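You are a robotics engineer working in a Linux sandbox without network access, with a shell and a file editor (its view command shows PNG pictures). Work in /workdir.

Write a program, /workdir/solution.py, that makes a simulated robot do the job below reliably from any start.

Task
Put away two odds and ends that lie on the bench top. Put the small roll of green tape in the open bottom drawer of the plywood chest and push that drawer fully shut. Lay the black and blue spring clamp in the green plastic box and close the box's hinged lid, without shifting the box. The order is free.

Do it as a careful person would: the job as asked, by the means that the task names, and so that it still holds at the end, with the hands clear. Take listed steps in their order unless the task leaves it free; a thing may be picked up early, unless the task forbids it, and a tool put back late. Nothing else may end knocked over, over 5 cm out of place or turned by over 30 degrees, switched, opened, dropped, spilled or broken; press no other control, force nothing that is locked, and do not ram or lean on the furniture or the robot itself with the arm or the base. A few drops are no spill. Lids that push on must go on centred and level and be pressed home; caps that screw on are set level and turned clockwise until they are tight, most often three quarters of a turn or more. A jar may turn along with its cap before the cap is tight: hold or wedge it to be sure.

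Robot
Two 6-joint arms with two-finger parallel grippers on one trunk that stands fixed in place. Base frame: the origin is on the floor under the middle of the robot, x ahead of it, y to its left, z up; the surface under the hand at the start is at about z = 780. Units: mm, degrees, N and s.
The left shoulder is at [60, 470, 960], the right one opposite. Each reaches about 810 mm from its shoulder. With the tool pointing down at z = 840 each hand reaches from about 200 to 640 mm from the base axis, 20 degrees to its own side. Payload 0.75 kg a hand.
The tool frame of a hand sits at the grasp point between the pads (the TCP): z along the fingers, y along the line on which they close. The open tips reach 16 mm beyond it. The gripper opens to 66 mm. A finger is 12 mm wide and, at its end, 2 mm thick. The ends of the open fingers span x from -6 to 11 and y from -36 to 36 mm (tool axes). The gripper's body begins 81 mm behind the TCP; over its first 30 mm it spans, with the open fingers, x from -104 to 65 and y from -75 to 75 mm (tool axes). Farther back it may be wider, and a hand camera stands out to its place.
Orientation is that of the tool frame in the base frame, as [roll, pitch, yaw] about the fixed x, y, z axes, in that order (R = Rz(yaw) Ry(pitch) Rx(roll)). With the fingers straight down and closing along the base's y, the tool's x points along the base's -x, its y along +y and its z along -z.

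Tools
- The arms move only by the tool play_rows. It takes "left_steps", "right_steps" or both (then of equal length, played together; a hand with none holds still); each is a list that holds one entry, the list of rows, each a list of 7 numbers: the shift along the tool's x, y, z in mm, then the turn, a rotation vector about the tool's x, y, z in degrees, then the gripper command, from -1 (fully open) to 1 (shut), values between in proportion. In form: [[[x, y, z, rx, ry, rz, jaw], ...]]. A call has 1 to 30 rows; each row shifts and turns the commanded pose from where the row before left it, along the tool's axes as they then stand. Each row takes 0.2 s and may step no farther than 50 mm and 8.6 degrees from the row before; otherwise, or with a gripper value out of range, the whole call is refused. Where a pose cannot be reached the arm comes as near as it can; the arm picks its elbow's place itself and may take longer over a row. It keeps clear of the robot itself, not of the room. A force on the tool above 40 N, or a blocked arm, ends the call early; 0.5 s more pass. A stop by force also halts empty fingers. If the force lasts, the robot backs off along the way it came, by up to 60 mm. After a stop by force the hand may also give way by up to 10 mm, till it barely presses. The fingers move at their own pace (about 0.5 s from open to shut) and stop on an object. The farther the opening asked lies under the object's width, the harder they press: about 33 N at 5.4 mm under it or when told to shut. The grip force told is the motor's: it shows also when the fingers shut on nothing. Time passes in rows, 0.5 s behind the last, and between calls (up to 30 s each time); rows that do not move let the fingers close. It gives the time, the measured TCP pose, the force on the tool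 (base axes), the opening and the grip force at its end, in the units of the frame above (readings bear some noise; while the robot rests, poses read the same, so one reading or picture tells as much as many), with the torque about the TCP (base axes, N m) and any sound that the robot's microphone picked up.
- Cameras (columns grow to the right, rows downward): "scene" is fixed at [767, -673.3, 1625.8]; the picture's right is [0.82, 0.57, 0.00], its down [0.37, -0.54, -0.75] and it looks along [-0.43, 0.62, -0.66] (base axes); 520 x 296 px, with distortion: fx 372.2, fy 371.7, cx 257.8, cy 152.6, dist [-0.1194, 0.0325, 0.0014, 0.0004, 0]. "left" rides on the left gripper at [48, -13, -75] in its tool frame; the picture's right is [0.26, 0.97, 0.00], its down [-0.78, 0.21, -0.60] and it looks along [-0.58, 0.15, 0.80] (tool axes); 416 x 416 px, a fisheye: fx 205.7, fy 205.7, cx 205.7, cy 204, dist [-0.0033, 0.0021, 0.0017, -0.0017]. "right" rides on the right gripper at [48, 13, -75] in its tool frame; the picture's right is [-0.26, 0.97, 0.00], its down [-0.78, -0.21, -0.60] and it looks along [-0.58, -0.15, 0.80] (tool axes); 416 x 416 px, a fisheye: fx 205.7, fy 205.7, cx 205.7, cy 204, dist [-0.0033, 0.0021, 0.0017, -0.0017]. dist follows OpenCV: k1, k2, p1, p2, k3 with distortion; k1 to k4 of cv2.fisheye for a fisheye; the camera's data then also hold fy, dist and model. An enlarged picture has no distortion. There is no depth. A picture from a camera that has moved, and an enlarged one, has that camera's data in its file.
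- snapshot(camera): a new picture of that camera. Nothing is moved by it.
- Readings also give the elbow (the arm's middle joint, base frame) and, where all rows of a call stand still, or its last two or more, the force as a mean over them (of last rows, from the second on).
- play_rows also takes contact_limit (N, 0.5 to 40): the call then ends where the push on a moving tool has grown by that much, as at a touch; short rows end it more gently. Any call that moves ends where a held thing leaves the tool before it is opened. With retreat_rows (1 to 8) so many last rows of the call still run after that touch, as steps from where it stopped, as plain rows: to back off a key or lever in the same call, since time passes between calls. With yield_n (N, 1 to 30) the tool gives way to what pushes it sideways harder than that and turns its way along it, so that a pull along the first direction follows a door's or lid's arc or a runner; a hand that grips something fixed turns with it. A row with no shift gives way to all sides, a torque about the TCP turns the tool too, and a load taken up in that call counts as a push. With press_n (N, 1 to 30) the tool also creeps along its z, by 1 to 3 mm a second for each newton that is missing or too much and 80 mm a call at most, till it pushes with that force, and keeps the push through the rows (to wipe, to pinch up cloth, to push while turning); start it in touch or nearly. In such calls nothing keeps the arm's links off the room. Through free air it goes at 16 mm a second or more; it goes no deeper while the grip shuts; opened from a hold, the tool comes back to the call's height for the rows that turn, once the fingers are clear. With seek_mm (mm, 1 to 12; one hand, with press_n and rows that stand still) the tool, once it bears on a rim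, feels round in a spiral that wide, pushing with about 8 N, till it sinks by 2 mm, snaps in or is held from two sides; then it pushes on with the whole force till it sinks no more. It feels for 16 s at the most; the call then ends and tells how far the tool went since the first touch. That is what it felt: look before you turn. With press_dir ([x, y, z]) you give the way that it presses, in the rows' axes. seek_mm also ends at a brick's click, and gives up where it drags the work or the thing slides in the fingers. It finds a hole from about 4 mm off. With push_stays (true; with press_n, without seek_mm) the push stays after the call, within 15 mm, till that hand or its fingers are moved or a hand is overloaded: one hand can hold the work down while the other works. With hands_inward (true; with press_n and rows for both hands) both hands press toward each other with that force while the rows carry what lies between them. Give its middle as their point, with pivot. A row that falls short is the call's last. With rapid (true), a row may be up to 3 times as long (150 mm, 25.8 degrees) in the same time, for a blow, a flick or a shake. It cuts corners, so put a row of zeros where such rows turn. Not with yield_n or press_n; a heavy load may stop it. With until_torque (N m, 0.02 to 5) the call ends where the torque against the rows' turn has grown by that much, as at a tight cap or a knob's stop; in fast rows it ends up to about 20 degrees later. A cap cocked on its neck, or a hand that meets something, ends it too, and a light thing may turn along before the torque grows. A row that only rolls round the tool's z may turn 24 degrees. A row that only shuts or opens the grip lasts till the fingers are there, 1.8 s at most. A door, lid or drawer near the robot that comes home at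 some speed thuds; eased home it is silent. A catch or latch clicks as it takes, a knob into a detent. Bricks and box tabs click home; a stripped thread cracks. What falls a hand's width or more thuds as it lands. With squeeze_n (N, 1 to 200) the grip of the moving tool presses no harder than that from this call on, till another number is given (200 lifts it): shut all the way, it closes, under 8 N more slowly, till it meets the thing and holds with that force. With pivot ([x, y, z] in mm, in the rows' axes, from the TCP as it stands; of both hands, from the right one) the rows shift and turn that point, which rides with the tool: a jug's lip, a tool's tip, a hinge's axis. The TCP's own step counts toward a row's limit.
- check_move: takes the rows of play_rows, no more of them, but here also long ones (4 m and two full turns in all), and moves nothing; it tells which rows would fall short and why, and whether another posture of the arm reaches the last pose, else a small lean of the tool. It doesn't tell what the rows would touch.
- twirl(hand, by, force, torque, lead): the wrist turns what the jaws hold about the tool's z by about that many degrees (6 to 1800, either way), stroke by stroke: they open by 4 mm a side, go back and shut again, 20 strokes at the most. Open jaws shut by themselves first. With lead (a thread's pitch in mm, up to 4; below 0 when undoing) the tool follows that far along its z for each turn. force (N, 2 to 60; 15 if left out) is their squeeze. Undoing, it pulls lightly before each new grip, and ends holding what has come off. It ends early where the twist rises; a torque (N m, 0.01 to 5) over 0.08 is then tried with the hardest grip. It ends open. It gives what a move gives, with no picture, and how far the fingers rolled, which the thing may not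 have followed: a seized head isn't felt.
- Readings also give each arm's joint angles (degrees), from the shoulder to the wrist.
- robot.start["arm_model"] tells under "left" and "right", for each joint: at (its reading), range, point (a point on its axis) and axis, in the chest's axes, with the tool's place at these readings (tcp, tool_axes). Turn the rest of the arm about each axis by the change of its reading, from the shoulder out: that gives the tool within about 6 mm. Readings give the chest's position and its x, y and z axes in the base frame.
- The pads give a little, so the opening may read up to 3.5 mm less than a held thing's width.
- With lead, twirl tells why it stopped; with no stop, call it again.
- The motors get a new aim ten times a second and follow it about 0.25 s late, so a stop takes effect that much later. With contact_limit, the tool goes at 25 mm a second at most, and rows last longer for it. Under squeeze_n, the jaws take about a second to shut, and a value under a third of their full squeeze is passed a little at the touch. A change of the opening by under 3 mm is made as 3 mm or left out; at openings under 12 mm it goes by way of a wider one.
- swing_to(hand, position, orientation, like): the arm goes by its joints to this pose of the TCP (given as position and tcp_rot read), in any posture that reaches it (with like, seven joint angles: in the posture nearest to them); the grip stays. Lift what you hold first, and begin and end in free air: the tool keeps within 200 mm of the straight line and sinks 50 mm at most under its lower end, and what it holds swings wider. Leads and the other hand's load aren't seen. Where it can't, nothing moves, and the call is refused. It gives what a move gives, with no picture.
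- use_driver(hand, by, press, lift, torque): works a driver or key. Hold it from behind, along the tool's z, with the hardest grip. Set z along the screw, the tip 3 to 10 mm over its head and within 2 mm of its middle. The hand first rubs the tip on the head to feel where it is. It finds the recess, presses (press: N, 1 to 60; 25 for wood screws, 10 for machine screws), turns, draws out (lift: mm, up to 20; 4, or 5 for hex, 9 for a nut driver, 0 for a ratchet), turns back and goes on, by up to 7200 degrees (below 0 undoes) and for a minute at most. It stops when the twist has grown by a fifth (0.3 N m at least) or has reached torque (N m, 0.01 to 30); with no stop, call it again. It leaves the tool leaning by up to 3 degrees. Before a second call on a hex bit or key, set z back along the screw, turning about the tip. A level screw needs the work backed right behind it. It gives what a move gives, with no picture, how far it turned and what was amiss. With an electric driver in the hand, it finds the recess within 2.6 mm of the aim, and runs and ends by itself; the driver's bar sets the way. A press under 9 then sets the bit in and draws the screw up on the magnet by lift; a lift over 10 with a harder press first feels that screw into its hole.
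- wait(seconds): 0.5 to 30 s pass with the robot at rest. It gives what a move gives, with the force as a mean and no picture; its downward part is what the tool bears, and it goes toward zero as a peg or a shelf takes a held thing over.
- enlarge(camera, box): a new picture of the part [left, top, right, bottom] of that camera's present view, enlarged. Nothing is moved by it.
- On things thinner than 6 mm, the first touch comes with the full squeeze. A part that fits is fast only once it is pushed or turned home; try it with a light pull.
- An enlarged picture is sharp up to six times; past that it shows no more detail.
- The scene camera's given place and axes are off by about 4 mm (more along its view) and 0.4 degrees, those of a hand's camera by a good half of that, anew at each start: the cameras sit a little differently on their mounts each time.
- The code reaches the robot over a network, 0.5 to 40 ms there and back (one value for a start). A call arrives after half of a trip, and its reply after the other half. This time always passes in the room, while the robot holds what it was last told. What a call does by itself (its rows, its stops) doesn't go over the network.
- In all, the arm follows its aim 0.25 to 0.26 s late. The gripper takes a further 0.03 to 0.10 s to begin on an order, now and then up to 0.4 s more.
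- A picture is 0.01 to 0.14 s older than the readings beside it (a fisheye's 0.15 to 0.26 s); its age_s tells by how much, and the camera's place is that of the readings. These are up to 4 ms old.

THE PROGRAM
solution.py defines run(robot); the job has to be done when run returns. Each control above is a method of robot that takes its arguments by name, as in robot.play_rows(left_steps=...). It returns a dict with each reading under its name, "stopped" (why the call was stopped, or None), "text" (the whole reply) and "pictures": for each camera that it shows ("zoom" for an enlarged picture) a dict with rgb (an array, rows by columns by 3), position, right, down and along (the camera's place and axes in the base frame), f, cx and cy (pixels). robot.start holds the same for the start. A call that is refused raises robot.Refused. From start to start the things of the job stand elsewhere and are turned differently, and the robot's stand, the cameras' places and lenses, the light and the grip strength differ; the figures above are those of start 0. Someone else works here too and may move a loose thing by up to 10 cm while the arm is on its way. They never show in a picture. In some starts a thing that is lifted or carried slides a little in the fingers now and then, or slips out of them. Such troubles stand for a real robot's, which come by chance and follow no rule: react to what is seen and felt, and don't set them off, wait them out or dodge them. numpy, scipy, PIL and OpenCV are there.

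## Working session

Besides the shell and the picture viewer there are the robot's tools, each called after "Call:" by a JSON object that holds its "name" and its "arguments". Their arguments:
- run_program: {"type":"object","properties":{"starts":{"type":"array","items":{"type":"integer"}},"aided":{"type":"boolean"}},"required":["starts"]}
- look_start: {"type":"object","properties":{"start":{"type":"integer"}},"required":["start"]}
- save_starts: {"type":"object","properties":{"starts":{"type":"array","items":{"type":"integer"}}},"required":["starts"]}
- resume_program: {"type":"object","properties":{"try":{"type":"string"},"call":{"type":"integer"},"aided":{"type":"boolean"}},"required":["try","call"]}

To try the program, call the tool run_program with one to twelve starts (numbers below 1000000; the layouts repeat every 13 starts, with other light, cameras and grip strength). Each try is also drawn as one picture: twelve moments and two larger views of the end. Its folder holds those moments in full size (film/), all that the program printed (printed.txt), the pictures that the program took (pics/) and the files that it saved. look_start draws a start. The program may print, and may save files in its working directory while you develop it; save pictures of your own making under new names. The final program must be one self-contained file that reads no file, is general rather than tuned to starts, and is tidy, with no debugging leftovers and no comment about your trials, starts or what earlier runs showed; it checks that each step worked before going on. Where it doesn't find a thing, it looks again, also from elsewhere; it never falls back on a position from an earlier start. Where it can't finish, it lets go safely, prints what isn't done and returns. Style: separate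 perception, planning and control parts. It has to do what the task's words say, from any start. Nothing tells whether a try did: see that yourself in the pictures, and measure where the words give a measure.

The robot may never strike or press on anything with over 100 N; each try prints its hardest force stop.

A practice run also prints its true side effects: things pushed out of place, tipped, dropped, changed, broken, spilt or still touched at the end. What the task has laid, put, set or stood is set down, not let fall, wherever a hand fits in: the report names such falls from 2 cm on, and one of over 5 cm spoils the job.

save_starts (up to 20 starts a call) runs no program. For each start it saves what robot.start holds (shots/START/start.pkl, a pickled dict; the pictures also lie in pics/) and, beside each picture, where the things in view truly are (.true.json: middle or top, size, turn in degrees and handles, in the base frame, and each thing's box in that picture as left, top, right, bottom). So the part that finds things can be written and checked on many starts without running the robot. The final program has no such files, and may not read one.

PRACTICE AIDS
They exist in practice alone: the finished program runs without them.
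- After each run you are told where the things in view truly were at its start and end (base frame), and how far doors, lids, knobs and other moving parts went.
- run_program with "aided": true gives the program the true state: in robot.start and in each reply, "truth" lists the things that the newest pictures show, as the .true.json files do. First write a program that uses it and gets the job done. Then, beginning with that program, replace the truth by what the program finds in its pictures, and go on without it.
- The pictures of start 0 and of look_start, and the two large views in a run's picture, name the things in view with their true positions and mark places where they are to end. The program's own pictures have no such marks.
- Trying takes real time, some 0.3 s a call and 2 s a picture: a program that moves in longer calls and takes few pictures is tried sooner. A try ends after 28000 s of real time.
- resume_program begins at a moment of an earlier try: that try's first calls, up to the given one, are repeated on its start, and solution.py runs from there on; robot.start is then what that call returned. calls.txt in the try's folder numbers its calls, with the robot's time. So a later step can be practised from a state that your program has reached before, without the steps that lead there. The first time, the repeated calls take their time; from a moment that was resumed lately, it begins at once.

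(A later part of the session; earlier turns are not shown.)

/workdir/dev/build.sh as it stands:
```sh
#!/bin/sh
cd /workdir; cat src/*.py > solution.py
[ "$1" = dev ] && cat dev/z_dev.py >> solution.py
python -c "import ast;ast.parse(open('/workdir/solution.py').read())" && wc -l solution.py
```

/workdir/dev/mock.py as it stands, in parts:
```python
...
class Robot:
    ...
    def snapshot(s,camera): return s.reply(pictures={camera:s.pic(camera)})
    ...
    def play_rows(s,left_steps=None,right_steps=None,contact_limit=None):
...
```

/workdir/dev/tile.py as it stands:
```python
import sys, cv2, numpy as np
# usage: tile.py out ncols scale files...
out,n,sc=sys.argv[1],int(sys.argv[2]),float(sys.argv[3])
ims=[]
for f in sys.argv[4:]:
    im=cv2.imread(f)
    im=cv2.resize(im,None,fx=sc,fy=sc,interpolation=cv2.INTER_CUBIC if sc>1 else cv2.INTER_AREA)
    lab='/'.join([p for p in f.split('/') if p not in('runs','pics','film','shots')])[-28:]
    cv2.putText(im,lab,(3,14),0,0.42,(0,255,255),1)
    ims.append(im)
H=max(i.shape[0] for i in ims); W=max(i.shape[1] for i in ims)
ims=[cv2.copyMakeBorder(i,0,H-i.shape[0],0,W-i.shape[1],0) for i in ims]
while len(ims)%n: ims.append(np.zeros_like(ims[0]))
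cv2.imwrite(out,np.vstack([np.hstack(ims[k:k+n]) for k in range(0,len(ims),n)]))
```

Call:
{"name": "run_program", "arguments": {"starts": [63,64,65,66,67,68,69,70,71,72,73,74], "aided": false}}

```text
start 63: the program ran to its end; ended at 171 s after 59 calls; force stops 0; side effects: none; picture: runs/019_start63/film.png
truly, at the start (base frame, mm): spare insulating tape middle [329.0, 359.0, 789.0], turned -161.0 degrees; odds and ends drawer middle [659.0, 150.0, 874.0], slid to 260.0 (shut 0.0, open 285.0); spring clamp middle [315.0, 183.0, 792.0], turned 134.0 degrees; green box top [379.0, -132.0, 784.0], turned -28.0 degrees; plastic box lid middle [431.0, -33.0, 890.0], turned to 105.0 degrees (shut 0.0, open 105.0); lid middle [535.0, -525.0, 990.0], turned -70.0 degrees; water bottle middle [535.0, -525.0, 886.0], turned -70.0 degrees; cut-off axle rod middle [505.0, -350.0, 786.0], turned -87.0 degrees
truly, at the end (base frame, mm): odds and ends drawer middle [919.0, 150.0, 874.0], slid to -0.0 (shut 0.0, open 285.0); plastic box lid middle [377.0, -135.0, 847.0], turned to -0.0 degrees (shut 0.0, open 105.0); lid middle [535.0, -525.0, 990.0], turned -70.0 degrees; water bottle middle [535.0, -525.0, 886.0], turned -70.0 degrees; cut-off axle rod middle [505.0, -350.0, 786.0], turned -87.0 degrees; drill stand middle [575.0, 450.0, 800.0], turned -90.0 degrees
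truly, parts that move: odds and ends drawer slides from 0 (shut) to 285 (open) mm: 260 at the start, -0 to 260 on the way, -0 at the end; plastic box lid turns from 0 (shut) to 105 (open) degrees: 105 at the start, -0 to 105 on the way, -0 at the end; drill drawer slides from 0 (shut) to 285 (open) mm: 0 at the start, 0 to 0 on the way, 0 at the end; hand tool drawer slides from 0 (shut) to 285 (open) mm: 0 at the start, 0 to 0 on the way, 0 at the end; caliper slider slides from 0 (shut) to 140 (open) mm: 0 at the start, 0 to 0 on the way, 0 at the end; left eye shield turns from 0 (shut) to 95 (open) degrees: -0 at the start, -0 to -0 on the way, -0 at the end

start 64: the program ran to its end; ended at 228 s after 89 calls; force stops 1, the hardest at 44 N; side effects: none; picture: runs/019_start64/film.png
truly, at the start (base frame, mm): spare insulating tape middle [482.0, 270.0, 789.0], turned -60.0 degrees; odds and ends drawer middle [709.0, 200.0, 874.0], slid to 260.0 (shut 0.0, open 285.0); spring clamp middle [482.0, 112.0, 792.0], turned -72.0 degrees; green box top [367.0, -178.0, 784.0], turned 77.0 degrees; plastic box lid middle [258.0, -152.0, 890.0], turned to 105.0 degrees (shut 0.0, open 105.0); lid middle [585.0, -475.0, 990.0], turned -70.0 degrees; water bottle middle [585.0, -475.0, 886.0], turned -70.0 degrees
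truly, at the end (base frame, mm): odds and ends drawer middle [969.0, 200.0, 874.0], slid to -0.0 (shut 0.0, open 285.0); spring clamp middle [389.0, -185.0, 796.0], turned -103.0 degrees; plastic box lid middle [370.0, -178.0, 847.0], turned to -0.0 degrees (shut 0.0, open 105.0); lid middle [585.0, -475.0, 990.0], turned -70.0 degrees; water bottle middle [585.0, -475.0, 886.0], turned -70.0 degrees
truly, parts that move: odds and ends drawer slides from 0 (shut) to 285 (open) mm: 260 at the start, -0 to 260 on the way, -0 at the end; plastic box lid turns from 0 (shut) to 105 (open) degrees: 105 at the start, -0 to 105 on the way, -0 at the end; drill drawer slides from 0 (shut) to 285 (open) mm: 0 at the start, 0 to 0 on the way, 0 at the end; hand tool drawer slides from 0 (shut) to 285 (open) mm: 0 at the start, 0 to 0 on the way, 0 at the end; caliper slider slides from 0 (shut) to 140 (open) mm: 0 at the start, 0 to 0 on the way, 0 at the end

start 65: the program ran to its end; ended at 165 s after 64 calls; force stops 0; side effects: none; picture: runs/019_start65/film.png
truly, at the start (base frame, mm): spare insulating tape middle [330.0, 228.0, 789.0], turned -68.0 degrees; odds and ends drawer top [652.0, 100.0, 806.0], turned -90.0 degrees; odds and ends drawer middle [659.0, 100.0, 874.0], slid to 260.0 (shut 0.0, open 285.0); spring clamp middle [354.0, 88.0, 792.0], turned -168.0 degrees; green box top [382.0, -88.0, 784.0], turned -119.0 degrees; plastic box lid middle [479.0, -143.0, 890.0], turned to 105.0 degrees (shut 0.0, open 105.0); lid middle [535.0, -575.0, 990.0], turned -70.0 degrees; water bottle middle [535.0, -575.0, 886.0], turned -70.0 degrees; cut-off axle rod middle [505.0, -400.0, 786.0], turned -87.0 degrees; plastic box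 middle [382.0, -88.0, 801.0], turned -119.0 degrees
truly, at the end (base frame, mm): odds and ends drawer middle [919.0, 100.0, 874.0], slid to -0.0 (shut 0.0, open 285.0); plastic box lid middle [380.0, -87.0, 847.0], turned to -0.0 degrees (shut 0.0, open 105.0); lid middle [535.0, -575.0, 990.0], turned -70.0 degrees; water bottle middle [535.0, -575.0, 886.0], turned -70.0 degrees; cut-off axle rod middle [505.0, -400.0, 786.0], turned -87.0 degrees; cut-off bolt middle [549.0, -398.0, 785.0], turned -70.0 degrees; drill stand middle [575.0, 400.0, 800.0], turned -90.0 degrees
truly, parts that move: odds and ends drawer slides from 0 (shut) to 285 (open) mm: 260 at the start, -0 to 260 on the way, -0 at the end; plastic box lid turns from 0 (shut) to 105 (open) degrees: 105 at the start, 0 to 105 on the way, -0 at the end; drill drawer slides from 0 (shut) to 285 (open) mm: 0 at the start, 0 to 0 on the way, 0 at the end; hand tool drawer slides from 0 (shut) to 285 (open) mm: 0 at the start, 0 to 0 on the way, 0 at the end; caliper slider slides from 0 (shut) to 140 (open) mm: 0 at the start, 0 to 0 on the way, 0 at the end; left eye shield turns from 0 (shut) to 95 (open) degrees: -0 at the start, -0 to -0 on the way, -0 at the end; left tool rest slides from 0 (shut) to 14 (open) mm: 0 at the start, 0 to 0 on the way, 0 at the end

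start 66: the program ran to its end; ended at 197 s after 66 calls; force stops 0; side effects: none; picture: runs/019_start66/film.png
truly, at the start (base frame, mm): spare insulating tape middle [314.0, 324.0, 789.0], turned 63.0 degrees; odds and ends drawer middle [659.0, 100.0, 874.0], slid to 260.0 (shut 0.0, open 285.0); spring clamp middle [286.0, 152.0, 792.0], turned 83.0 degrees; green box top [370.0, -125.0, 784.0], turned 68.0 degrees; plastic box lid middle [266.0, -83.0, 890.0], turned to 105.0 degrees (shut 0.0, open 105.0); lid middle [535.0, -575.0, 990.0], turned -70.0 degrees; water bottle middle [535.0, -575.0, 886.0], turned -70.0 degrees; cut-off axle rod middle [505.0, -400.0, 786.0], turned -87.0 degrees
truly, at the end (base frame, mm): odds and ends drawer middle [919.0, 100.0, 874.0], slid to -0.0 (shut 0.0, open 285.0); spring clamp middle [354.0, -111.0, 796.0], turned 67.0 degrees; green box top [370.0, -125.0, 784.0], turned 68.0 degrees; plastic box lid middle [372.0, -126.0, 847.0], turned to -0.0 degrees (shut 0.0, open 105.0); water bottle middle [535.0, -575.0, 886.0], turned -70.0 degrees; cut-off axle rod middle [505.0, -400.0, 786.0], turned -87.0 degrees; drill stand middle [575.0, 400.0, 800.0], turned -90.0 degrees; cut-off bolt middle [549.0, -398.0, 785.0], turned -70.0 degrees; flat steel bar middle [535.0, 600.0, 782.0], turned -85.0 degrees
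truly, parts that move: odds and ends drawer slides from 0 (shut) to 285 (open) mm: 260 at the start, -0 to 260 on the way, -0 at the end; plastic box lid turns from 0 (shut) to 105 (open) degrees: 105 at the start, -0 to 105 on the way, -0 at the end; drill drawer slides from 0 (shut) to 285 (open) mm: 0 at the start, 0 to 0 on the way, 0 at the end; hand tool drawer slides from 0 (shut) to 285 (open) mm: 0 at the start, 0 to 0 on the way, 0 at the end; caliper slider slides from 0 (shut) to 140 (open) mm: 0 at the start, 0 to 0 on the way, 0 at the end; left eye shield turns from 0 (shut) to 95 (open) degrees: -0 at the start, -0 to -0 on the way, -0 at the end; left tool rest slides from 0 (shut) to 14 (open) mm: 0 at the start, 0 to 0 on the way, 0 at the end

start 67: the program ran to its end; ended at 169 s after 64 calls; force stops 0; side effects: none; picture: runs/019_start67/film.png
truly, at the start (base frame, mm): spare insulating tape middle [372.0, 418.0, 789.0], turned -25.0 degrees; odds and ends drawer top [702.0, 200.0, 806.0], turned -90.0 degrees; odds and ends drawer middle [709.0, 200.0, 874.0], slid to 260.0 (shut 0.0, open 285.0); spring clamp middle [383.0, 277.0, 792.0], turned -147.0 degrees; green box top [386.0, 74.0, 784.0], turned -149.0 degrees; plastic box lid middle [444.0, -22.0, 890.0], turned to 105.0 degrees (shut 0.0, open 105.0); lid middle [585.0, -475.0, 990.0], turned -70.0 degrees; water bottle middle [585.0, -475.0, 886.0], turned -70.0 degrees; plastic box middle [386.0, 74.0, 801.0], turned -149.0 degrees
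truly, at the end (base frame, mm): odds and ends drawer middle [969.0, 200.0, 874.0], slid to -0.0 (shut 0.0, open 285.0); green box top [388.0, 72.0, 784.0], turned -149.0 degrees; plastic box lid middle [386.0, 74.0, 847.0], turned to -0.0 degrees (shut 0.0, open 105.0); water bottle middle [585.0, -475.0, 886.0], turned -70.0 degrees
truly, parts that move: odds and ends drawer slides from 0 (shut) to 285 (open) mm: 260 at the start, -0 to 260 on the way, -0 at the end; plastic box lid turns from 0 (shut) to 105 (open) degrees: 105 at the start, -0 to 105 on the way, -0 at the end; drill drawer slides from 0 (shut) to 285 (open) mm: 0 at the start, 0 to 0 on the way, 0 at the end; hand tool drawer slides from 0 (shut) to 285 (open) mm: 0 at the start, 0 to 0 on the way, 0 at the end; caliper slider slides from 0 (shut) to 140 (open) mm: 0 at the start, 0 to 0 on the way, 0 at the end; left eye shield turns from 0 (shut) to 95 (open) degrees: -0 at the start, -0 to -0 on the way, -0 at the end; left tool rest slides from 0 (shut) to 14 (open) mm: 0 at the start, 0 to 0 on the way, 0 at the end

start 68: the program ran to its end; ended at 269 s after 102 calls; force stops 0; side effects: none; picture: runs/019_start68/film.png
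truly, at the start (base frame, mm): spare insulating tape middle [340.0, 180.0, 789.0], turned -90.0 degrees; odds and ends drawer top [652.0, -150.0, 806.0], turned -90.0 degrees; odds and ends drawer middle [659.0, -150.0, 874.0], slid to 260.0 (shut 0.0, open 285.0); spring clamp middle [453.0, 67.0, 792.0], turned -40.0 degrees; green box top [322.0, -224.0, 784.0], turned -118.0 degrees; plastic box lid middle [411.0, -271.0, 896.0], turned to 95.4 degrees (shut 0.0, open 105.0); plastic box middle [322.0, -224.0, 801.0], turned -118.0 degrees; work glove middle [381.0, 466.0, 782.0], its own corners (two of the hem, then the upper outer ends) [[278.0, 529.0, 781.0], [265.0, 413.0, 781.0], [493.0, 435.0, 782.0], [493.0, 508.0, 782.0]], the middle of its top edge [493.0, 453.0, 782.0], 100% lying open; vice jaw middle [235.0, 750.0, 850.0], slid to 0.0 (shut 0.0, open 80.0); spare sanding block middle [590.0, -229.0, 843.0], turned 2.0 degrees
truly, at the end (base frame, mm): odds and ends drawer middle [919.0, -150.0, 874.0], slid to -0.0 (shut 0.0, open 285.0); spring clamp middle [344.0, -233.0, 796.0], turned -118.0 degrees; green box top [322.0, -224.0, 784.0], turned -118.0 degrees; plastic box lid middle [320.0, -223.0, 847.0], turned to -0.0 degrees (shut 0.0, open 105.0); work glove middle [381.0, 466.0, 782.0], its own corners (two of the hem, then the upper outer ends) [[278.0, 529.0, 781.0], [265.0, 413.0, 781.0], [493.0, 435.0, 782.0], [493.0, 508.0, 782.0]], the middle of its top edge [493.0, 453.0, 782.0], 100% lying open; vice jaw middle [235.0, 750.0, 850.0], slid to 0.0 (shut 0.0, open 80.0); used 6.5 mm twist drill bit middle [572.0, -450.0, 787.0], turned -88.0 degrees; plastic box middle [322.0, -224.0, 801.0], turned -118.0 degrees
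truly, parts that move: odds and ends drawer slides from 0 (shut) to 285 (open) mm: 260 at the start, -0 to 260 on the way, -0 at the end; plastic box lid turns from 0 (shut) to 105 (open) degrees: 95.4 at the start, -0 to 105 on the way, -0 at the end; vice jaw slides from 0 (shut) to 80 (open) mm: 0 at the start, 0 to 0 on the way, 0 at the end; drill drawer slides from 0 (shut) to 285 (open) mm: -0 at the start, -0 to -0 on the way, -0 at the end; caliper slider slides from 0 (shut) to 140 (open) mm: 0 at the start, 0 to 0 on the way, 0 at the end; hand tool drawer slides from 0 (shut) to 285 (open) mm: 0 at the start, 0 to 0 on the way, 0 at the end; left eye shield turns from 0 (shut) to 95 (open) degrees: -0 at the start, -0 to -0 on the way, -0 at the end; left tool rest slides from 0 (shut) to 14 (open) mm: 0 at the start, 0 to 0 on the way, 0 at the end

start 69: the program ran to its end; ended at 172 s after 63 calls; force stops 0; side effects: none; picture: runs/019_start69/film.png
truly, at the start (base frame, mm): spare insulating tape middle [299.0, 347.0, 789.0], turned -110.0 degrees; odds and ends drawer middle [659.0, 150.0, 874.0], slid to 260.0 (shut 0.0, open 285.0); spring clamp middle [398.0, 206.0, 792.0], turned 76.0 degrees; green box top [373.0, -91.0, 784.0], turned 153.0 degrees; plastic box lid middle [323.0, -191.0, 890.0], turned to 105.0 degrees (shut 0.0, open 105.0); lid middle [535.0, -525.0, 990.0], turned -70.0 degrees; water bottle middle [535.0, -525.0, 886.0], turned -70.0 degrees; cut-off axle rod middle [505.0, -350.0, 786.0], turned -87.0 degrees
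truly, at the end (base frame, mm): odds and ends drawer middle [919.0, 150.0, 874.0], slid to -0.0 (shut 0.0, open 285.0); spring clamp middle [359.0, -114.0, 796.0], turned 152.0 degrees; green box top [372.0, -92.0, 784.0], turned 153.0 degrees; plastic box lid middle [374.0, -90.0, 847.0], turned to -0.0 degrees (shut 0.0, open 105.0); lid middle [535.0, -525.0, 990.0], turned -70.0 degrees; water bottle middle [535.0, -525.0, 886.0], turned -70.0 degrees; cut-off axle rod middle [505.0, -350.0, 786.0], turned -87.0 degrees; drill stand middle [575.0, 450.0, 800.0], turned -90.0 degrees
truly, parts that move: odds and ends drawer slides from 0 (shut) to 285 (open) mm: 260 at the start, -0 to 260 on the way, -0 at the end; plastic box lid turns from 0 (shut) to 105 (open) degrees: 105 at the start, -0 to 105 on the way, -0 at the end; drill drawer slides from 0 (shut) to 285 (open) mm: -0 at the start, -0 to -0 on the way, -0 at the end; hand tool drawer slides from 0 (shut) to 285 (open) mm: 0 at the start, 0 to 0 on the way, 0 at the end; caliper slider slides from 0 (shut) to 140 (open) mm: 0 at the start, 0 to 0 on the way, 0 at the end

start 70: the program ran to its end; ended at 174 s after 72 calls; force stops 0; side effects: none; picture: runs/019_start70/film.png
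truly, at the start (base frame, mm): spare insulating tape middle [379.0, 235.0, 789.0], turned -111.0 degrees; odds and ends drawer middle [659.0, 200.0, 874.0], slid to 260.0 (shut 0.0, open 285.0); spring clamp middle [365.0, 84.0, 792.0], turned 78.0 degrees; green box top [313.0, -182.0, 784.0], turned -119.0 degrees; plastic box lid middle [411.0, -236.0, 890.0], turned to 105.0 degrees (shut 0.0, open 105.0); plastic box middle [313.0, -182.0, 801.0], turned -119.0 degrees; spare sanding block middle [590.0, 121.0, 843.0], turned 2.0 degrees
truly, at the end (base frame, mm): odds and ends drawer middle [919.0, 200.0, 874.0], slid to -0.0 (shut 0.0, open 285.0); green box top [315.0, -179.0, 784.0], turned -119.0 degrees; plastic box lid middle [313.0, -178.0, 847.0], turned to -0.0 degrees (shut 0.0, open 105.0); lid middle [535.0, -475.0, 990.0], turned -70.0 degrees; water bottle middle [535.0, -475.0, 886.0], turned -70.0 degrees; drill stand middle [575.0, 500.0, 800.0], turned -90.0 degrees; cut-off axle rod middle [505.0, -300.0, 786.0], turned -87.0 degrees
truly, parts that move: odds and ends drawer slides from 0 (shut) to 285 (open) mm: 260 at the start, -0 to 260 on the way, -0 at the end; plastic box lid turns from 0 (shut) to 105 (open) degrees: 105 at the start, -0 to 105 on the way, -0 at the end; drill drawer slides from 0 (shut) to 285 (open) mm: 0 at the start, 0 to 0 on the way, 0 at the end; hand tool drawer slides from 0 (shut) to 285 (open) mm: 0 at the start, 0 to 0 on the way, 0 at the end; caliper slider slides from 0 (shut) to 140 (open) mm: 0 at the start, 0 to 0 on the way, 0 at the end

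start 71: the program ran to its end; ended at 258 s after 89 calls; force stops 0; side effects: none; picture: runs/019_start71/film.png
truly, at the start (base frame, mm): spare insulating tape middle [390.0, 301.0, 789.0], turned 155.0 degrees; odds and ends drawer top [652.0, 100.0, 806.0], turned -90.0 degrees; odds and ends drawer middle [659.0, 100.0, 874.0], slid to 260.0 (shut 0.0, open 285.0); spring clamp middle [336.0, 145.0, 792.0], turned 26.0 degrees; green box top [374.0, -87.0, 784.0], turned -153.0 degrees; plastic box lid middle [424.0, -187.0, 890.0], turned to 105.0 degrees (shut 0.0, open 105.0); lid middle [535.0, -575.0, 990.0], turned -70.0 degrees; water bottle middle [535.0, -575.0, 886.0], turned -70.0 degrees; cut-off axle rod middle [505.0, -400.0, 786.0], turned -87.0 degrees; plastic box middle [374.0, -87.0, 801.0], turned -153.0 degrees
truly, at the end (base frame, mm): odds and ends drawer middle [919.0, 100.0, 874.0], slid to -0.0 (shut 0.0, open 285.0); plastic box lid middle [373.0, -85.0, 847.0], turned to -0.0 degrees (shut 0.0, open 105.0); lid middle [535.0, -575.0, 990.0], turned -70.0 degrees; water bottle middle [535.0, -575.0, 886.0], turned -70.0 degrees; cut-off axle rod middle [505.0, -400.0, 786.0], turned -87.0 degrees; cut-off bolt middle [549.0, -398.0, 785.0], turned -70.0 degrees
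truly, parts that move: odds and ends drawer slides from 0 (shut) to 285 (open) mm: 260 at the start, -0 to 260 on the way, -0 at the end; plastic box lid turns from 0 (shut) to 105 (open) degrees: 105 at the start, -0 to 105 on the way, -0 at the end; drill drawer slides from 0 (shut) to 285 (open) mm: 0 at the start, 0 to 0 on the way, 0 at the end; caliper slider slides from 0 (shut) to 140 (open) mm: 0 at the start, 0 to 0 on the way, 0 at the end; hand tool drawer slides from 0 (shut) to 285 (open) mm: 0 at the start, 0 to 0 on the way, 0 at the end; left eye shield turns from 0 (shut) to 95 (open) degrees: -0 at the start, -0 to -0 on the way, -0 at the end; left tool rest slides from 0 (shut) to 14 (open) mm: 0 at the start, 0 to 0 on the way, 0 at the end

start 72: the program ran to its end; ended at 197 s after 72 calls; force stops 0; side effects: none; picture: runs/019_start72/film.png
truly, at the start (base frame, mm): spare insulating tape middle [297.0, 166.0, 789.0], turned 138.0 degrees; odds and ends drawer top [652.0, 150.0, 806.0], turned -90.0 degrees; odds and ends drawer middle [659.0, 150.0, 874.0], slid to 260.0 (shut 0.0, open 285.0); spring clamp middle [373.0, 42.0, 792.0], turned -27.0 degrees; green box top [295.0, -172.0, 784.0], turned -77.0 degrees; plastic box lid middle [404.0, -147.0, 890.0], turned to 105.0 degrees (shut 0.0, open 105.0); plastic box middle [295.0, -172.0, 801.0], turned -77.0 degrees
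truly, at the end (base frame, mm): odds and ends drawer middle [919.0, 150.0, 874.0], slid to -0.0 (shut 0.0, open 285.0); spring clamp middle [273.0, -176.0, 796.0], turned 103.0 degrees; green box top [295.0, -172.0, 784.0], turned -77.0 degrees; plastic box lid middle [292.0, -173.0, 847.0], turned to -0.0 degrees (shut 0.0, open 105.0); lid middle [535.0, -525.0, 990.0], turned -70.0 degrees; water bottle middle [535.0, -525.0, 886.0], turned -70.0 degrees; cut-off axle rod middle [505.0, -350.0, 786.0], turned -87.0 degrees; drill stand middle [575.0, 450.0, 800.0], turned -90.0 degrees
truly, parts that move: odds and ends drawer slides from 0 (shut) to 285 (open) mm: 260 at the start, -0 to 260 on the way, -0 at the end; plastic box lid turns from 0 (shut) to 105 (open) degrees: 105 at the start, -0 to 105 on the way, -0 at the end; drill drawer slides from 0 (shut) to 285 (open) mm: 0 at the start, 0 to 0 on the way, 0 at the end; hand tool drawer slides from 0 (shut) to 285 (open) mm: 0 at the start, 0 to 0 on the way, 0 at the end; caliper slider slides from 0 (shut) to 140 (open) mm: 0 at the start, 0 to 0 on the way, 0 at the end; left eye shield turns from 0 (shut) to 95 (open) degrees: -0 at the start, -0 to -0 on the way, -0 at the end; left tool rest slides from 0 (shut) to 14 (open) mm: 0 at the start, 0 to 0 on the way, 0 at the end

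start 73: the program ran to its end; ended at 170 s after 63 calls; force stops 0; side effects: none; picture: runs/019_start73/film.png
truly, at the start (base frame, mm): spare insulating tape middle [322.0, 95.0, 789.0], turned -87.0 degrees; odds and ends drawer middle [659.0, 100.0, 874.0], slid to 260.0 (shut 0.0, open 285.0); spring clamp middle [278.0, -84.0, 793.0], turned -67.0 degrees; green box top [360.0, -373.0, 784.0], turned -49.0 degrees; plastic box lid middle [444.0, -299.0, 890.0], turned to 105.0 degrees (shut 0.0, open 105.0); plastic box middle [360.0, -373.0, 801.0], turned -49.0 degrees
truly, at the end (base frame, mm): odds and ends drawer middle [919.0, 100.0, 874.0], slid to -0.0 (shut 0.0, open 285.0); plastic box lid middle [358.0, -375.0, 847.0], turned to -0.0 degrees (shut 0.0, open 105.0); lid middle [535.0, -575.0, 990.0], turned -70.0 degrees; water bottle middle [535.0, -575.0, 886.0], turned -70.0 degrees; plastic box middle [360.0, -373.0, 801.0], turned -49.0 degrees; cut-off axle rod middle [505.0, -400.0, 786.0], turned -87.0 degrees; cut-off bolt middle [549.0, -398.0, 785.0], turned -70.0 degrees
truly, parts that move: odds and ends drawer slides from 0 (shut) to 285 (open) mm: 260 at the start, -0 to 260 on the way, -0 at the end; plastic box lid turns from 0 (shut) to 105 (open) degrees: 105 at the start, -0 to 105 on the way, -0 at the end; drill drawer slides from 0 (shut) to 285 (open) mm: 0 at the start, 0 to 0 on the way, 0 at the end; hand tool drawer slides from 0 (shut) to 285 (open) mm: 0 at the start, 0 to 0 on the way, 0 at the end; caliper slider slides from 0 (shut) to 140 (open) mm: 0 at the start, 0 to 0 on the way, 0 at the end; left eye shield turns from 0 (shut) to 95 (open) degrees: -0 at the start,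 -0 to -0 on the way, -0 at the end; left tool rest slides from 0 (shut) to 14 (open) mm: 0 at the start, 0 to 0 on the way, 0 at the end

start 74: the program ran to its end; ended at 274 s after 106 calls; force stops 0; side effects: spare insulating tape was let fall 2 cm into its place; picture: runs/019_start74/film.png
truly, at the start (base frame, mm): spare insulating tape middle [450.0, 294.0, 789.0], turned 97.0 degrees; odds and ends drawer top [652.0, 100.0, 806.0], turned -90.0 degrees; odds and ends drawer middle [659.0, 100.0, 874.0], slid to 260.0 (shut 0.0, open 285.0); spring clamp middle [342.0, 304.0, 792.0], turned 90.0 degrees; green box top [375.0, -5.0, 784.0], turned 134.0 degrees; plastic box lid middle [294.0, -82.0, 890.0], turned to 105.0 degrees (shut 0.0, open 105.0); lid middle [535.0, -575.0, 990.0], turned -70.0 degrees; water bottle middle [535.0, -575.0, 886.0], turned -70.0 degrees; cut-off axle rod middle [505.0, -400.0, 786.0], turned -87.0 degrees; plastic box middle [375.0, -5.0, 801.0], turned 134.0 degrees
truly, at the end (base frame, mm): odds and ends drawer middle [919.0, 100.0, 874.0], slid to -0.0 (shut 0.0, open 285.0); green box top [374.0, -5.0, 784.0], turned 134.0 degrees; plastic box lid middle [376.0, -3.0, 847.0], turned to -0.0 degrees (shut 0.0, open 105.0); lid middle [535.0, -575.0, 990.0], turned -70.0 degrees; water bottle middle [535.0, -575.0, 886.0], turned -70.0 degrees; 5 mm twist drill bit middle [575.0, 430.0, 833.0], turned -145.0 degrees; cut-off axle rod middle [505.0, -400.0, 786.0], turned -87.0 degrees; drill stand middle [575.0, 400.0, 800.0], turned -90.0 degrees; cut-off bolt middle [549.0, -398.0, 785.0], turned -70.0 degrees
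truly, parts that move: odds and ends drawer slides from 0 (shut) to 285 (open) mm: 260 at the start, -0 to 260 on the way, -0 at the end; plastic box lid turns from 0 (shut) to 105 (open) degrees: 105 at the start, -0 to 105 on the way, -0 at the end; drill drawer slides from 0 (shut) to 285 (open) mm: 0 at the start, 0 to 0 on the way, 0 at the end; caliper slider slides from 0 (shut) to 140 (open) mm: 0 at the start, 0 to 0 on the way, 0 at the end; hand tool drawer slides from 0 (shut) to 285 (open) mm: 0 at the start, 0 to 0 on the way, 0 at the end
```

```bash
cd /workdir; for s in 63 64 65 66 67 68 69 70 71 72 73 74; do echo -n "$s: "; wc -c < runs/019_start$s/printed.txt; done; ls runs/019_start74 runs/019_start74/pics; cut -c1-220 runs/019_start74/calls.txt
```

```text
63: 0
64: 0
65: 0
66: 0
67: 0
68: 0
69: 0
70: 0
71: 0
72: 0
73: 0
74: 0
runs/019_start74:
calls.txt
film
film.png
pics
printed.txt
solution.py

runs/019_start74/pics:
000_left.json
000_left.png
000_right.json
000_right.png
000_scene.json
000_scene.png
003_left.json
003_left.png
006_left.json
006_left.png
008_left.json
008_left.png
011_left.json
011_left.png
014_left.json
014_left.png
018_left.json
018_left.png
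024_left.json
024_left.png
027_left.json
027_left.png
034_left.json
034_left.png
037_left.json
037_left.png
039_left.json
039_left.png
044_left.json
044_left.png
047_left.json
047_left.png
049_left.json
049_left.png
050_left.json
050_left.png
053_left.json
053_left.png
066_left.json
066_left.png
075_left.json
075_left.png
078_left.json
078_left.png
080_left.json
080_left.png
084_left.json
084_left.png
089_left.json
089_left.png
092_left.json
092_left.png
094_left.json
094_left.png
098_left.json
098_left.png
101_left.json
101_left.png
109_left.json
109_left.png
113_right.json
113_right.png
122_left.json
122_left.png
1 5.8 s play_rows
2 5.8 s snapshot
3 15.9 s play_rows
4 15.9 s snapshot
5 18.1 s play_rows
6 18.1 s snapshot
7 37.1 s play_rows
8 37.2 s snapshot
9 54.8 s play_rows
10 54.8 s snapshot
11 56.9 s play_rows
12 58.2 s play_rows
13 59.7 s play_rows
14 59.7 s snapshot
15 61.6 s play_rows
16 63.1 s play_rows
17 64.0 s play_rows
18 65.9 s play_rows
19 65.9 s snapshot
20 72.6 s play_rows
21 72.6 s snapshot
22 75.4 s play_rows
23 76.8 s play_rows
24 78.5 s play_rows
25 79.4 s play_rows
26 82.7 s play_rows
27 82.7 s snapshot
28 88.5 s play_rows
29 88.5 s snapshot
30 90.6 s play_rows
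31 90.6 s snapshot
32 93.0 s play_rows
33 93.9 s play_rows
34 95.8 s play_rows
35 95.8 s snapshot
36 103.8 s play_rows
37 103.8 s snapshot
38 108.5 s play_rows
39 108.5 s snapshot
40 108.7 s snapshot
41 113.7 s play_rows
42 113.7 s snapshot
43 115.4 s play_rows
44 117.0 s play_rows
45 123.5 s play_rows
46 124.8 s play_rows
47 126.5 s play_rows
48 128.0 s play_rows
49 128.9 s play_rows
50 135.5 s play_rows
51 137.4 s play_rows
52 141.0 s play_rows
53 141.0 s snapshot
54 148.9 s play_rows
55 149.6 s play_rows
56 155.9 s play_rows
57 159.5 s play_rows
58 161.8 s play_rows
59 164.7 s play_rows
60 164.7 s snapshot
61 173.0 s play_rows
62 173.0 s snapshot
63 175.1 s play_rows
64 175.1 s snapshot
65 177.1 s play_rows
66 178.6 s play_rows
67 180.5 s play_rows
68 180.5 s snapshot
69 183.7 s play_rows
70 184.8 s play_rows
71 187.3 s play_rows
72 187.3 s snapshot
73 193.4 s play_rows
74 193.4 s snapshot
75 195.5 s play_rows
76 195.5 s snapshot
77 197.5 s play_rows
78 198.9 s play_rows
79 200.9 s play_rows
80 200.9 s snapshot
81 206.5 s play_rows
82 206.5 s snapshot
83 208.7 s play_rows
84 212.2 s play_rows
85 213.5 s play_rows
86 214.8 s play_rows
87 215.7 s play_rows
88 219.7 s play_rows
89 219.7 s snapshot
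90 225.6 s play_rows
91 231.6 s play_rows
92 231.6 s snapshot
93 233.8 s play_rows
94 240.4 s play_rows
95 246.9 s play_rows
96 249.0 s play_rows
97 255.1 s play_rows
98 260.2 s play_rows
99 260.2 s snapshot
100 262.0 s play_rows
101 263.7 s play_rows
102 264.6 s play_rows
103 265.6 s play_rows
104 266.5 s play_rows
105 268.6 s play_rows
106 273.7 s play_rows
```

View /workdir/runs/019_start74/film.png

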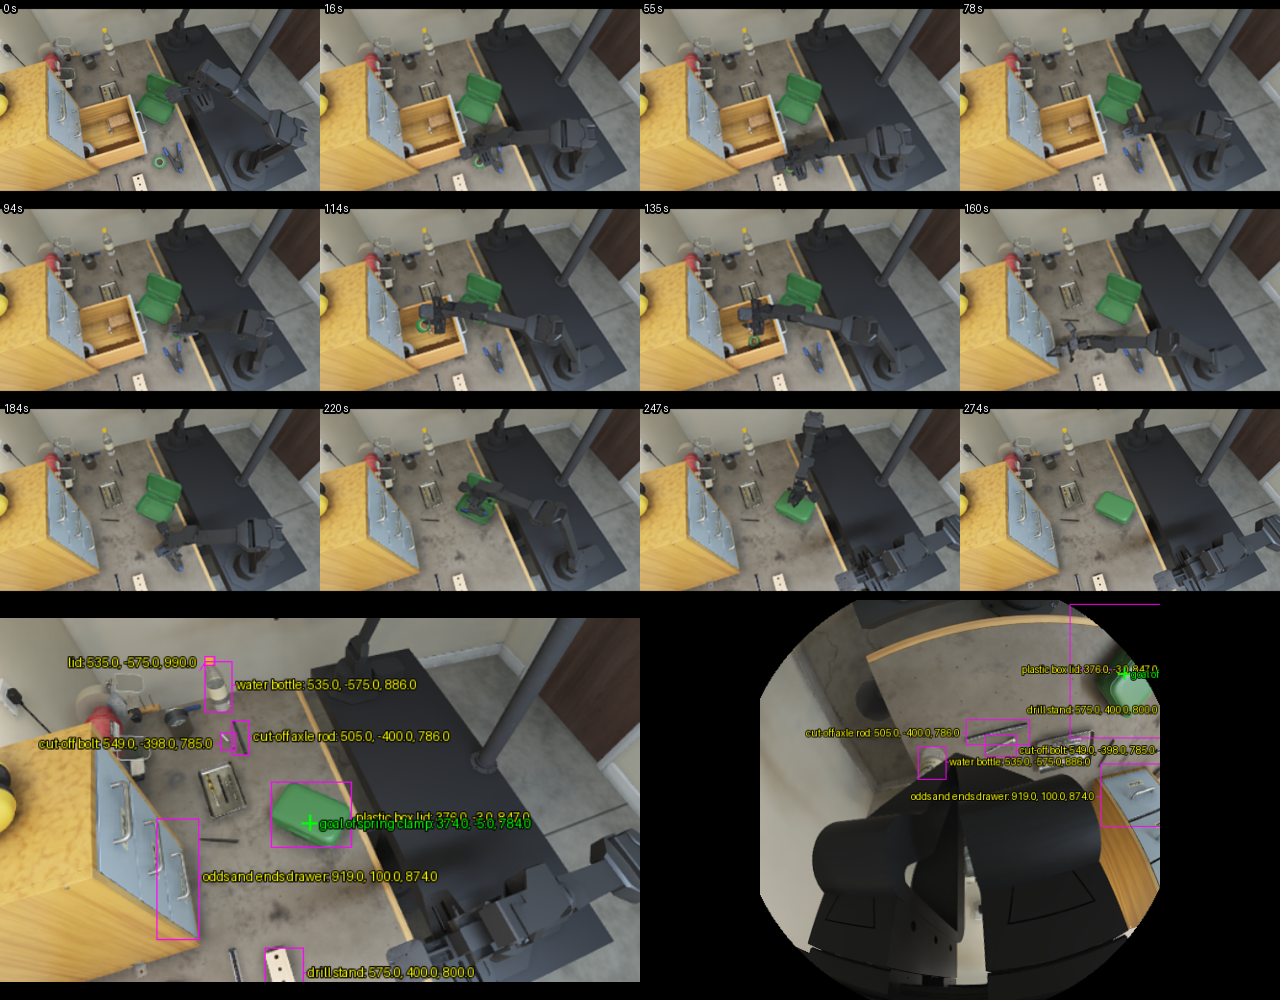

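```bash
cd /workdir && P=runs/019_start74/pics; python dev/tile.py dev/t.png 4 0.8 $P/024_left.png $P/027_left.png $P/034_left.png $P/039_left.png $P/044_left.png $P/047_left.png $P/049_left.png $P/050_left.png $P/053_left.png $P/066_left.png $P/075_left.png $P/084_left.png; ls runs/019_start74/film; cat $P/053_left.json
```

```text
00_0s.png
01_16s.png
02_55s.png
03_78s.png
04_94s.png
05_114s.png
06_135s.png
07_160s.png
08_184s.png
09_220s.png
10_247s.png
11_274s.png
{"position": [539.8, 97.6, 1060.1], "right": [0.0612, 0.9096, -0.4111], "down": [0.0302, 0.4099, 0.9116], "along": [0.9977, -0.0682, -0.0024], "f": 205.7, "cx": 205.7, "cy": 204.0, "fy": 205.7, "dist": [-0.0033, 0.0021, 0.0017, -0.0017], "model": "fisheye", "age_s": 0.193}
```

View /workdir/dev/t.png

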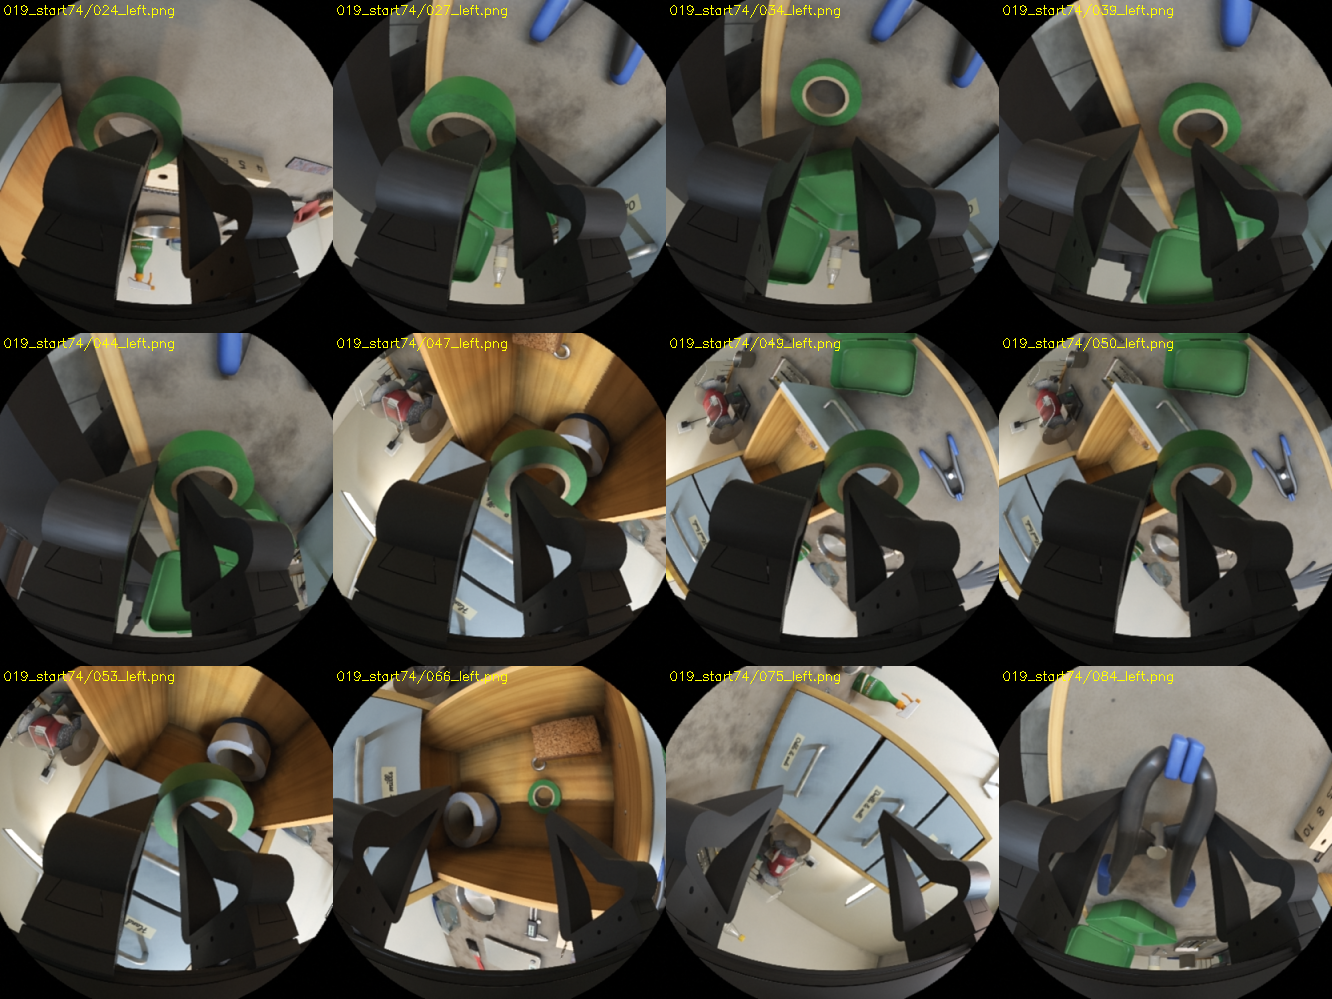

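```bash
cd /workdir && cat > solution.py <<'E'
def run(robot):
    def tell(r, tag):
        print(tag, r["left_position"], r["left_tcp_rot"], r["left_force"], r["left_grip_width"])
        for t in r.get("truth", []):
            if "insulating" in t["name"]:
                print("  ", {k: t.get(k) for k in ("centre", "tilt", "foot_top_z")})
    tell(robot.snapshot(camera="left"), "before")
    jaw = 1 - 2 * 27 / 66
    robot.play_rows(left_steps=[[[0, 0, 0, 0, 0, 0, jaw]]])
    tell(robot.snapshot(camera="left"), "opened")
    robot.wait(seconds=1)
    tell(robot.snapshot(camera="left"), "later")
E
```

```text
(no output)
```

Call:
{"name": "resume_program", "arguments": {"try": "019_start74", "call": 48, "aided": true}}

```text
start 74: the program crashed; ended at 128 s after 1 calls; force stops 0; side effects: insulating tape is still touched; insulating tape does not stay where it was left; picture: runs/020_start74/film.png
truly, at the start (base frame, mm): spare insulating tape middle [450.0, 294.0, 789.0], turned 97.0 degrees; odds and ends drawer top [652.0, 100.0, 806.0], turned -90.0 degrees; odds and ends drawer middle [659.0, 100.0, 874.0], slid to 260.0 (shut 0.0, open 285.0); spring clamp middle [342.0, 304.0, 792.0], turned 90.0 degrees; green box top [375.0, -5.0, 784.0], turned 134.0 degrees; plastic box lid middle [294.0, -82.0, 890.0], turned to 105.0 degrees (shut 0.0, open 105.0); lid middle [535.0, -575.0, 990.0], turned -70.0 degrees; water bottle middle [535.0, -575.0, 886.0], turned -70.0 degrees; cut-off axle rod middle [505.0, -400.0, 786.0], turned -87.0 degrees; plastic box middle [375.0, -5.0, 801.0], turned 134.0 degrees
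truly, at the end (base frame, mm): spare insulating tape middle [647.0, 120.0, 839.0], turned 117.0 degrees; odds and ends drawer top [652.0, 100.0, 806.0], turned -90.0 degrees; odds and ends drawer middle [659.0, 100.0, 874.0], slid to 260.0 (shut 0.0, open 285.0); spring clamp middle [342.0, 304.0, 792.0], turned 90.0 degrees; green box top [375.0, -5.0, 784.0], turned 134.0 degrees; plastic box lid middle [294.0, -82.0, 890.0], turned to 105.0 degrees (shut 0.0, open 105.0); eye bolt middle [655.0, 25.0, 810.0], turned -87.0 degrees; spare sanding block middle [590.0, 21.0, 843.0], turned 2.0 degrees; carton of split pins middle [590.0, 21.0, 817.0], turned -87.0 degrees; duct tape middle [802.0, 155.0, 855.0], turned -90.0 degrees; masking tape middle [805.0, 155.0, 818.0], turned -90.0 degrees; plastic box middle [375.0, -5.0, 801.0], turned 134.0 degrees; lid middle [535.0, -575.0, 990.0], turned -70.0 degrees; digital caliper middle [669.0, 395.0, 784.0], turned -90.0 degrees; drill stand middle [575.0, 400.0, 800.0], turned -90.0 degrees; tin tray middle [605.0, -200.0, 789.0], turned -86.0 degrees
truly, parts that move: odds and ends drawer slides from 0 (shut) to 285 (open) mm: 260 at the start, 260 to 260 on the way, 260 at the end; plastic box lid turns from 0 (shut) to 105 (open) degrees: 105 at the start, 105 to 105 on the way, 105 at the end; drill drawer slides from 0 (shut) to 285 (open) mm: 0 at the start, 0 to 0 on the way, 0 at the end; caliper slider slides from 0 (shut) to 140 (open) mm: 0 at the start, 0 to 0 on the way, 0 at the end; hand tool drawer slides from 0 (shut) to 285 (open) mm: 0 at the start, 0 to 0 on the way, 0 at the end
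Traceback (most recent call last):
  File "solution.py", line 7, in run
    tell(robot.snapshot(camera="left"), "before")
    ~~~~^^^^^^^^^^^^^^^^^^^^^^^^^^^^^^^^^^^^^^^^^
  File "solution.py", line 3, in tell
    print(tag, r["left_position"], r["left_tcp_rot"], r["left_force"], r["left_grip_width"])
               ~^^^^^^^^^^^^^^^^^
KeyError: 'left_position'
```

```bash
cd /workdir && cat > solution.py <<'E'
def run(robot):
    def tell(r, tag):
        print(tag, [r.get("left_" + k) for k in ("position", "tcp_rot", "force", "grip_width", "joint angles")])
        for t in r.get("truth", []):
            if "insulating" in t["name"]:
                print("  ", {k: t.get(k) for k in ("centre", "tilt", "foot_top_z")})
    tell(robot.start, "start")
    tell(robot.snapshot(camera="left"), "before")
    jaw = 1 - 2 * 27 / 66
    tell(robot.play_rows(left_steps=[[[0, 0, 0, 0, 0, 0, jaw]]]), "open")
    tell(robot.snapshot(camera="left"), "opened")
E
```

```text
(no output)
```

Call:
{"name": "resume_program", "arguments": {"try": "019_start74", "call": 48, "aided": true}}

```text
start 74: the program ran to its end; ended at 129 s after 3 calls; force stops 0; side effects: spare insulating tape was let fall 2 cm into its place; picture: runs/021_start74/film.png
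truly, at the start (base frame, mm): spare insulating tape middle [450.0, 294.0, 789.0], turned 97.0 degrees; odds and ends drawer top [652.0, 100.0, 806.0], turned -90.0 degrees; odds and ends drawer middle [659.0, 100.0, 874.0], slid to 260.0 (shut 0.0, open 285.0); spring clamp middle [342.0, 304.0, 792.0], turned 90.0 degrees; green box top [375.0, -5.0, 784.0], turned 134.0 degrees; plastic box lid middle [294.0, -82.0, 890.0], turned to 105.0 degrees (shut 0.0, open 105.0); lid middle [535.0, -575.0, 990.0], turned -70.0 degrees; water bottle middle [535.0, -575.0, 886.0], turned -70.0 degrees; cut-off axle rod middle [505.0, -400.0, 786.0], turned -87.0 degrees; plastic box middle [375.0, -5.0, 801.0], turned 134.0 degrees
truly, at the end (base frame, mm): spare insulating tape middle [645.0, 117.0, 815.0], turned 94.0 degrees; odds and ends drawer top [652.0, 100.0, 806.0], turned -90.0 degrees; odds and ends drawer middle [659.0, 100.0, 874.0], slid to 260.0 (shut 0.0, open 285.0); spring clamp middle [342.0, 304.0, 792.0], turned 90.0 degrees; green box top [375.0, -5.0, 784.0], turned 134.0 degrees; plastic box lid middle [294.0, -82.0, 890.0], turned to 105.0 degrees (shut 0.0, open 105.0); eye bolt middle [655.0, 25.0, 810.0], turned -87.0 degrees; spare sanding block middle [590.0, 21.0, 843.0], turned 2.0 degrees; carton of split pins middle [590.0, 21.0, 817.0], turned -87.0 degrees; duct tape middle [802.0, 155.0, 855.0], turned -90.0 degrees; masking tape middle [805.0, 155.0, 818.0], turned -90.0 degrees; plastic box middle [375.0, -5.0, 801.0], turned 134.0 degrees; lid middle [535.0, -575.0, 990.0], turned -70.0 degrees; digital caliper middle [669.0, 395.0, 784.0], turned -90.0 degrees; drill stand middle [575.0, 400.0, 800.0], turned -90.0 degrees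; tin tray middle [605.0, -200.0, 789.0], turned -86.0 degrees
truly, parts that move: odds and ends drawer slides from 0 (shut) to 285 (open) mm: 260 at the start, 260 to 260 on the way, 260 at the end; plastic box lid turns from 0 (shut) to 105 (open) degrees: 105 at the start, 105 to 105 on the way, 105 at the end
start [[635.5, 92.5, 858.2], [-166.8, 33.4, 176.1], [2.9, -2.2, 5.5], 13.7, [34.6, 54.9, 0.0, 47.3, -6.6, 42.7, 30.1]]
   {'centre': [647.0, 120.0, 839.0], 'tilt': 24, 'foot_top_z': [814.0, 864.0]}
before [None, None, None, None, None]
   {'centre': [647.0, 120.0, 839.0], 'tilt': 24, 'foot_top_z': [814.0, 864.0]}
open [[635.0, 91.8, 857.3], [-166.6, 33.1, 176.2], [-12.5, 8.3, 1.3], 26.6, [34.5, 54.9, 0.0, 47.3, -6.1, 42.7, 29.8]]
   {'centre': [645.0, 117.0, 815.0], 'tilt': 0, 'foot_top_z': [806.0, 825.0]}
opened [None, None, None, None, None]
   {'centre': [645.0, 117.0, 815.0], 'tilt': 0, 'foot_top_z': [806.0, 825.0]}
```

```bash
cd /workdir && sh dev/build.sh && md5sum solution.py; cut -c1-220 runs/019_start64/calls.txt | tr '\n' ';'; echo; ls runs/019_start64/pics | grep png | tr '\n' ' '; grep -h "!!" runs/01[58]_start*/log.txt | sed 's/^\[[^]]*\]//' | cut -c1-70 | sort | uniq -c | sort -rn | head -20
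```

```text
2047 solution.py
37a47fa443d1c7b89567c240f60023b9  solution.py
1 8.0 s play_rows;2 8.0 s snapshot;3 18.8 s play_rows;4 22.1 s play_rows;5 22.1 s snapshot;6 24.3 s play_rows;7 24.3 s snapshot;8 26.5 s play_rows;9 27.4 s play_rows;10 29.4 s play_rows;11 29.4 s snapshot;12 37.6 s play_rows;13 39.7 s play_rows;14 39.7 s snapshot;15 41.6 s play_rows;16 48.2 s play_rows;17 50.2 s play_rows;18 51.5 s play_rows;19 52.2 s play_rows;20 58.8 s play_rows;21 60.9 s play_rows;22 62.7 s play_rows;23 62.8 s snapshot;24 70.5 s play_rows;25 73.0 s play_rows;26 79.5 s play_rows;27 80.4 s play_rows;28 84.0 s play_rows;29 86.5 s play_rows;30 89.4 s play_rows;31 89.4 s snapshot;32 102.5 s play_rows;33 102.6 s snapshot;34 118.5 s play_rows;35 118.5 s snapshot;36 120.7 s play_rows;37 122.0 s play_rows;38 123.3 s play_rows;39 123.3 s snapshot;40 125.2 s play_rows;41 126.7 s play_rows;42 128.0 s play_rows;43 129.4 s play_rows;44 131.4 s play_rows;45 131.4 s snapshot;46 134.9 s play_rows;47 134.9 s snapshot;48 138.3 s play_rows;49 139.8 s play_rows;50 141.8 s play_rows;51 142.7 s play_rows;52 146.8 s play_rows;53 146.8 s snapshot;54 158.3 s play_rows;55 163.7 s play_rows;56 163.7 s snapshot;57 166.1 s play_rows;58 167.5 s play_rows;59 167.5 s snapshot;60 169.3 s play_rows;61 170.7 s play_rows;62 172.1 s play_rows;63 174.0 s play_rows;64 174.0 s snapshot;65 179.5 s play_rows;66 179.6 s snapshot;67 183.7 s play_rows;68 185.2 s play_rows;69 186.6 s play_rows;70 188.3 s play_rows;71 192.4 s play_rows;72 192.5 s snapshot;73 198.1 s play_rows;74 198.1 s snapshot;75 200.3 s play_rows;76 206.8 s play_rows;77 210.7 s play_rows;78 212.8 s play_rows;79 212.8 s snapshot;80 214.6 s play_rows;81 216.2 s play_rows;82 217.1 s play_rows;83 218.0 s play_rows;84 218.9 s play_rows;85 219.8 s play_rows;86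 220.8 s play_rows;87 221.7 s play_rows;88 223.8 s play_rows;89 228.1 s play_rows;
000_left.png 000_right.png 000_scene.png 003_left.png 007_left.png 010_left.png 015_left.png 019_left.png 030_left.png 041_left.png 044_left.png 047_left.png 051_left.png 058_left.png 061_left.png 068_left.png 072_right.png 076_right.png 081_right.png 084_right.png 091_right.png 093_right.png 099_right.png      24    !!  ['heard: click']
      6    !! stopped in row 19 (left hand): the force on the tool changed by 
      4    !! stopped in row 6 (left hand): the held thing left the tool; the 
      4    !! stopped in row 16 (left hand): the force on the tool changed by 
      3    !! stopped in row 18 (left hand): the force on the tool changed by 
      3    !! stopped in row 17 (left hand): the force on the tool changed by 
      3    !! stopped in row 15 (left hand): the force on the tool changed by 
      2    !! stopped in row 7 (left hand): the held thing left the tool; the 
      1    !! stopped in row 9 (left hand): the held thing left the tool; the 
      1    !! stopped in row 7 (right hand): the held thing left the tool; the
      1    !! stopped in row 22 (left hand): the force on the tool changed by 
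      1    !! stopped in row 21 (left hand): the force on the tool changed by 
      1    !! stopped in row 17 (right hand): the force on the tool changed by
      1    !! stopped in row 14 (left hand): the force on the tool changed by 
      1    !! stopped in row 12 (right hand): the force on the tool changed by
```

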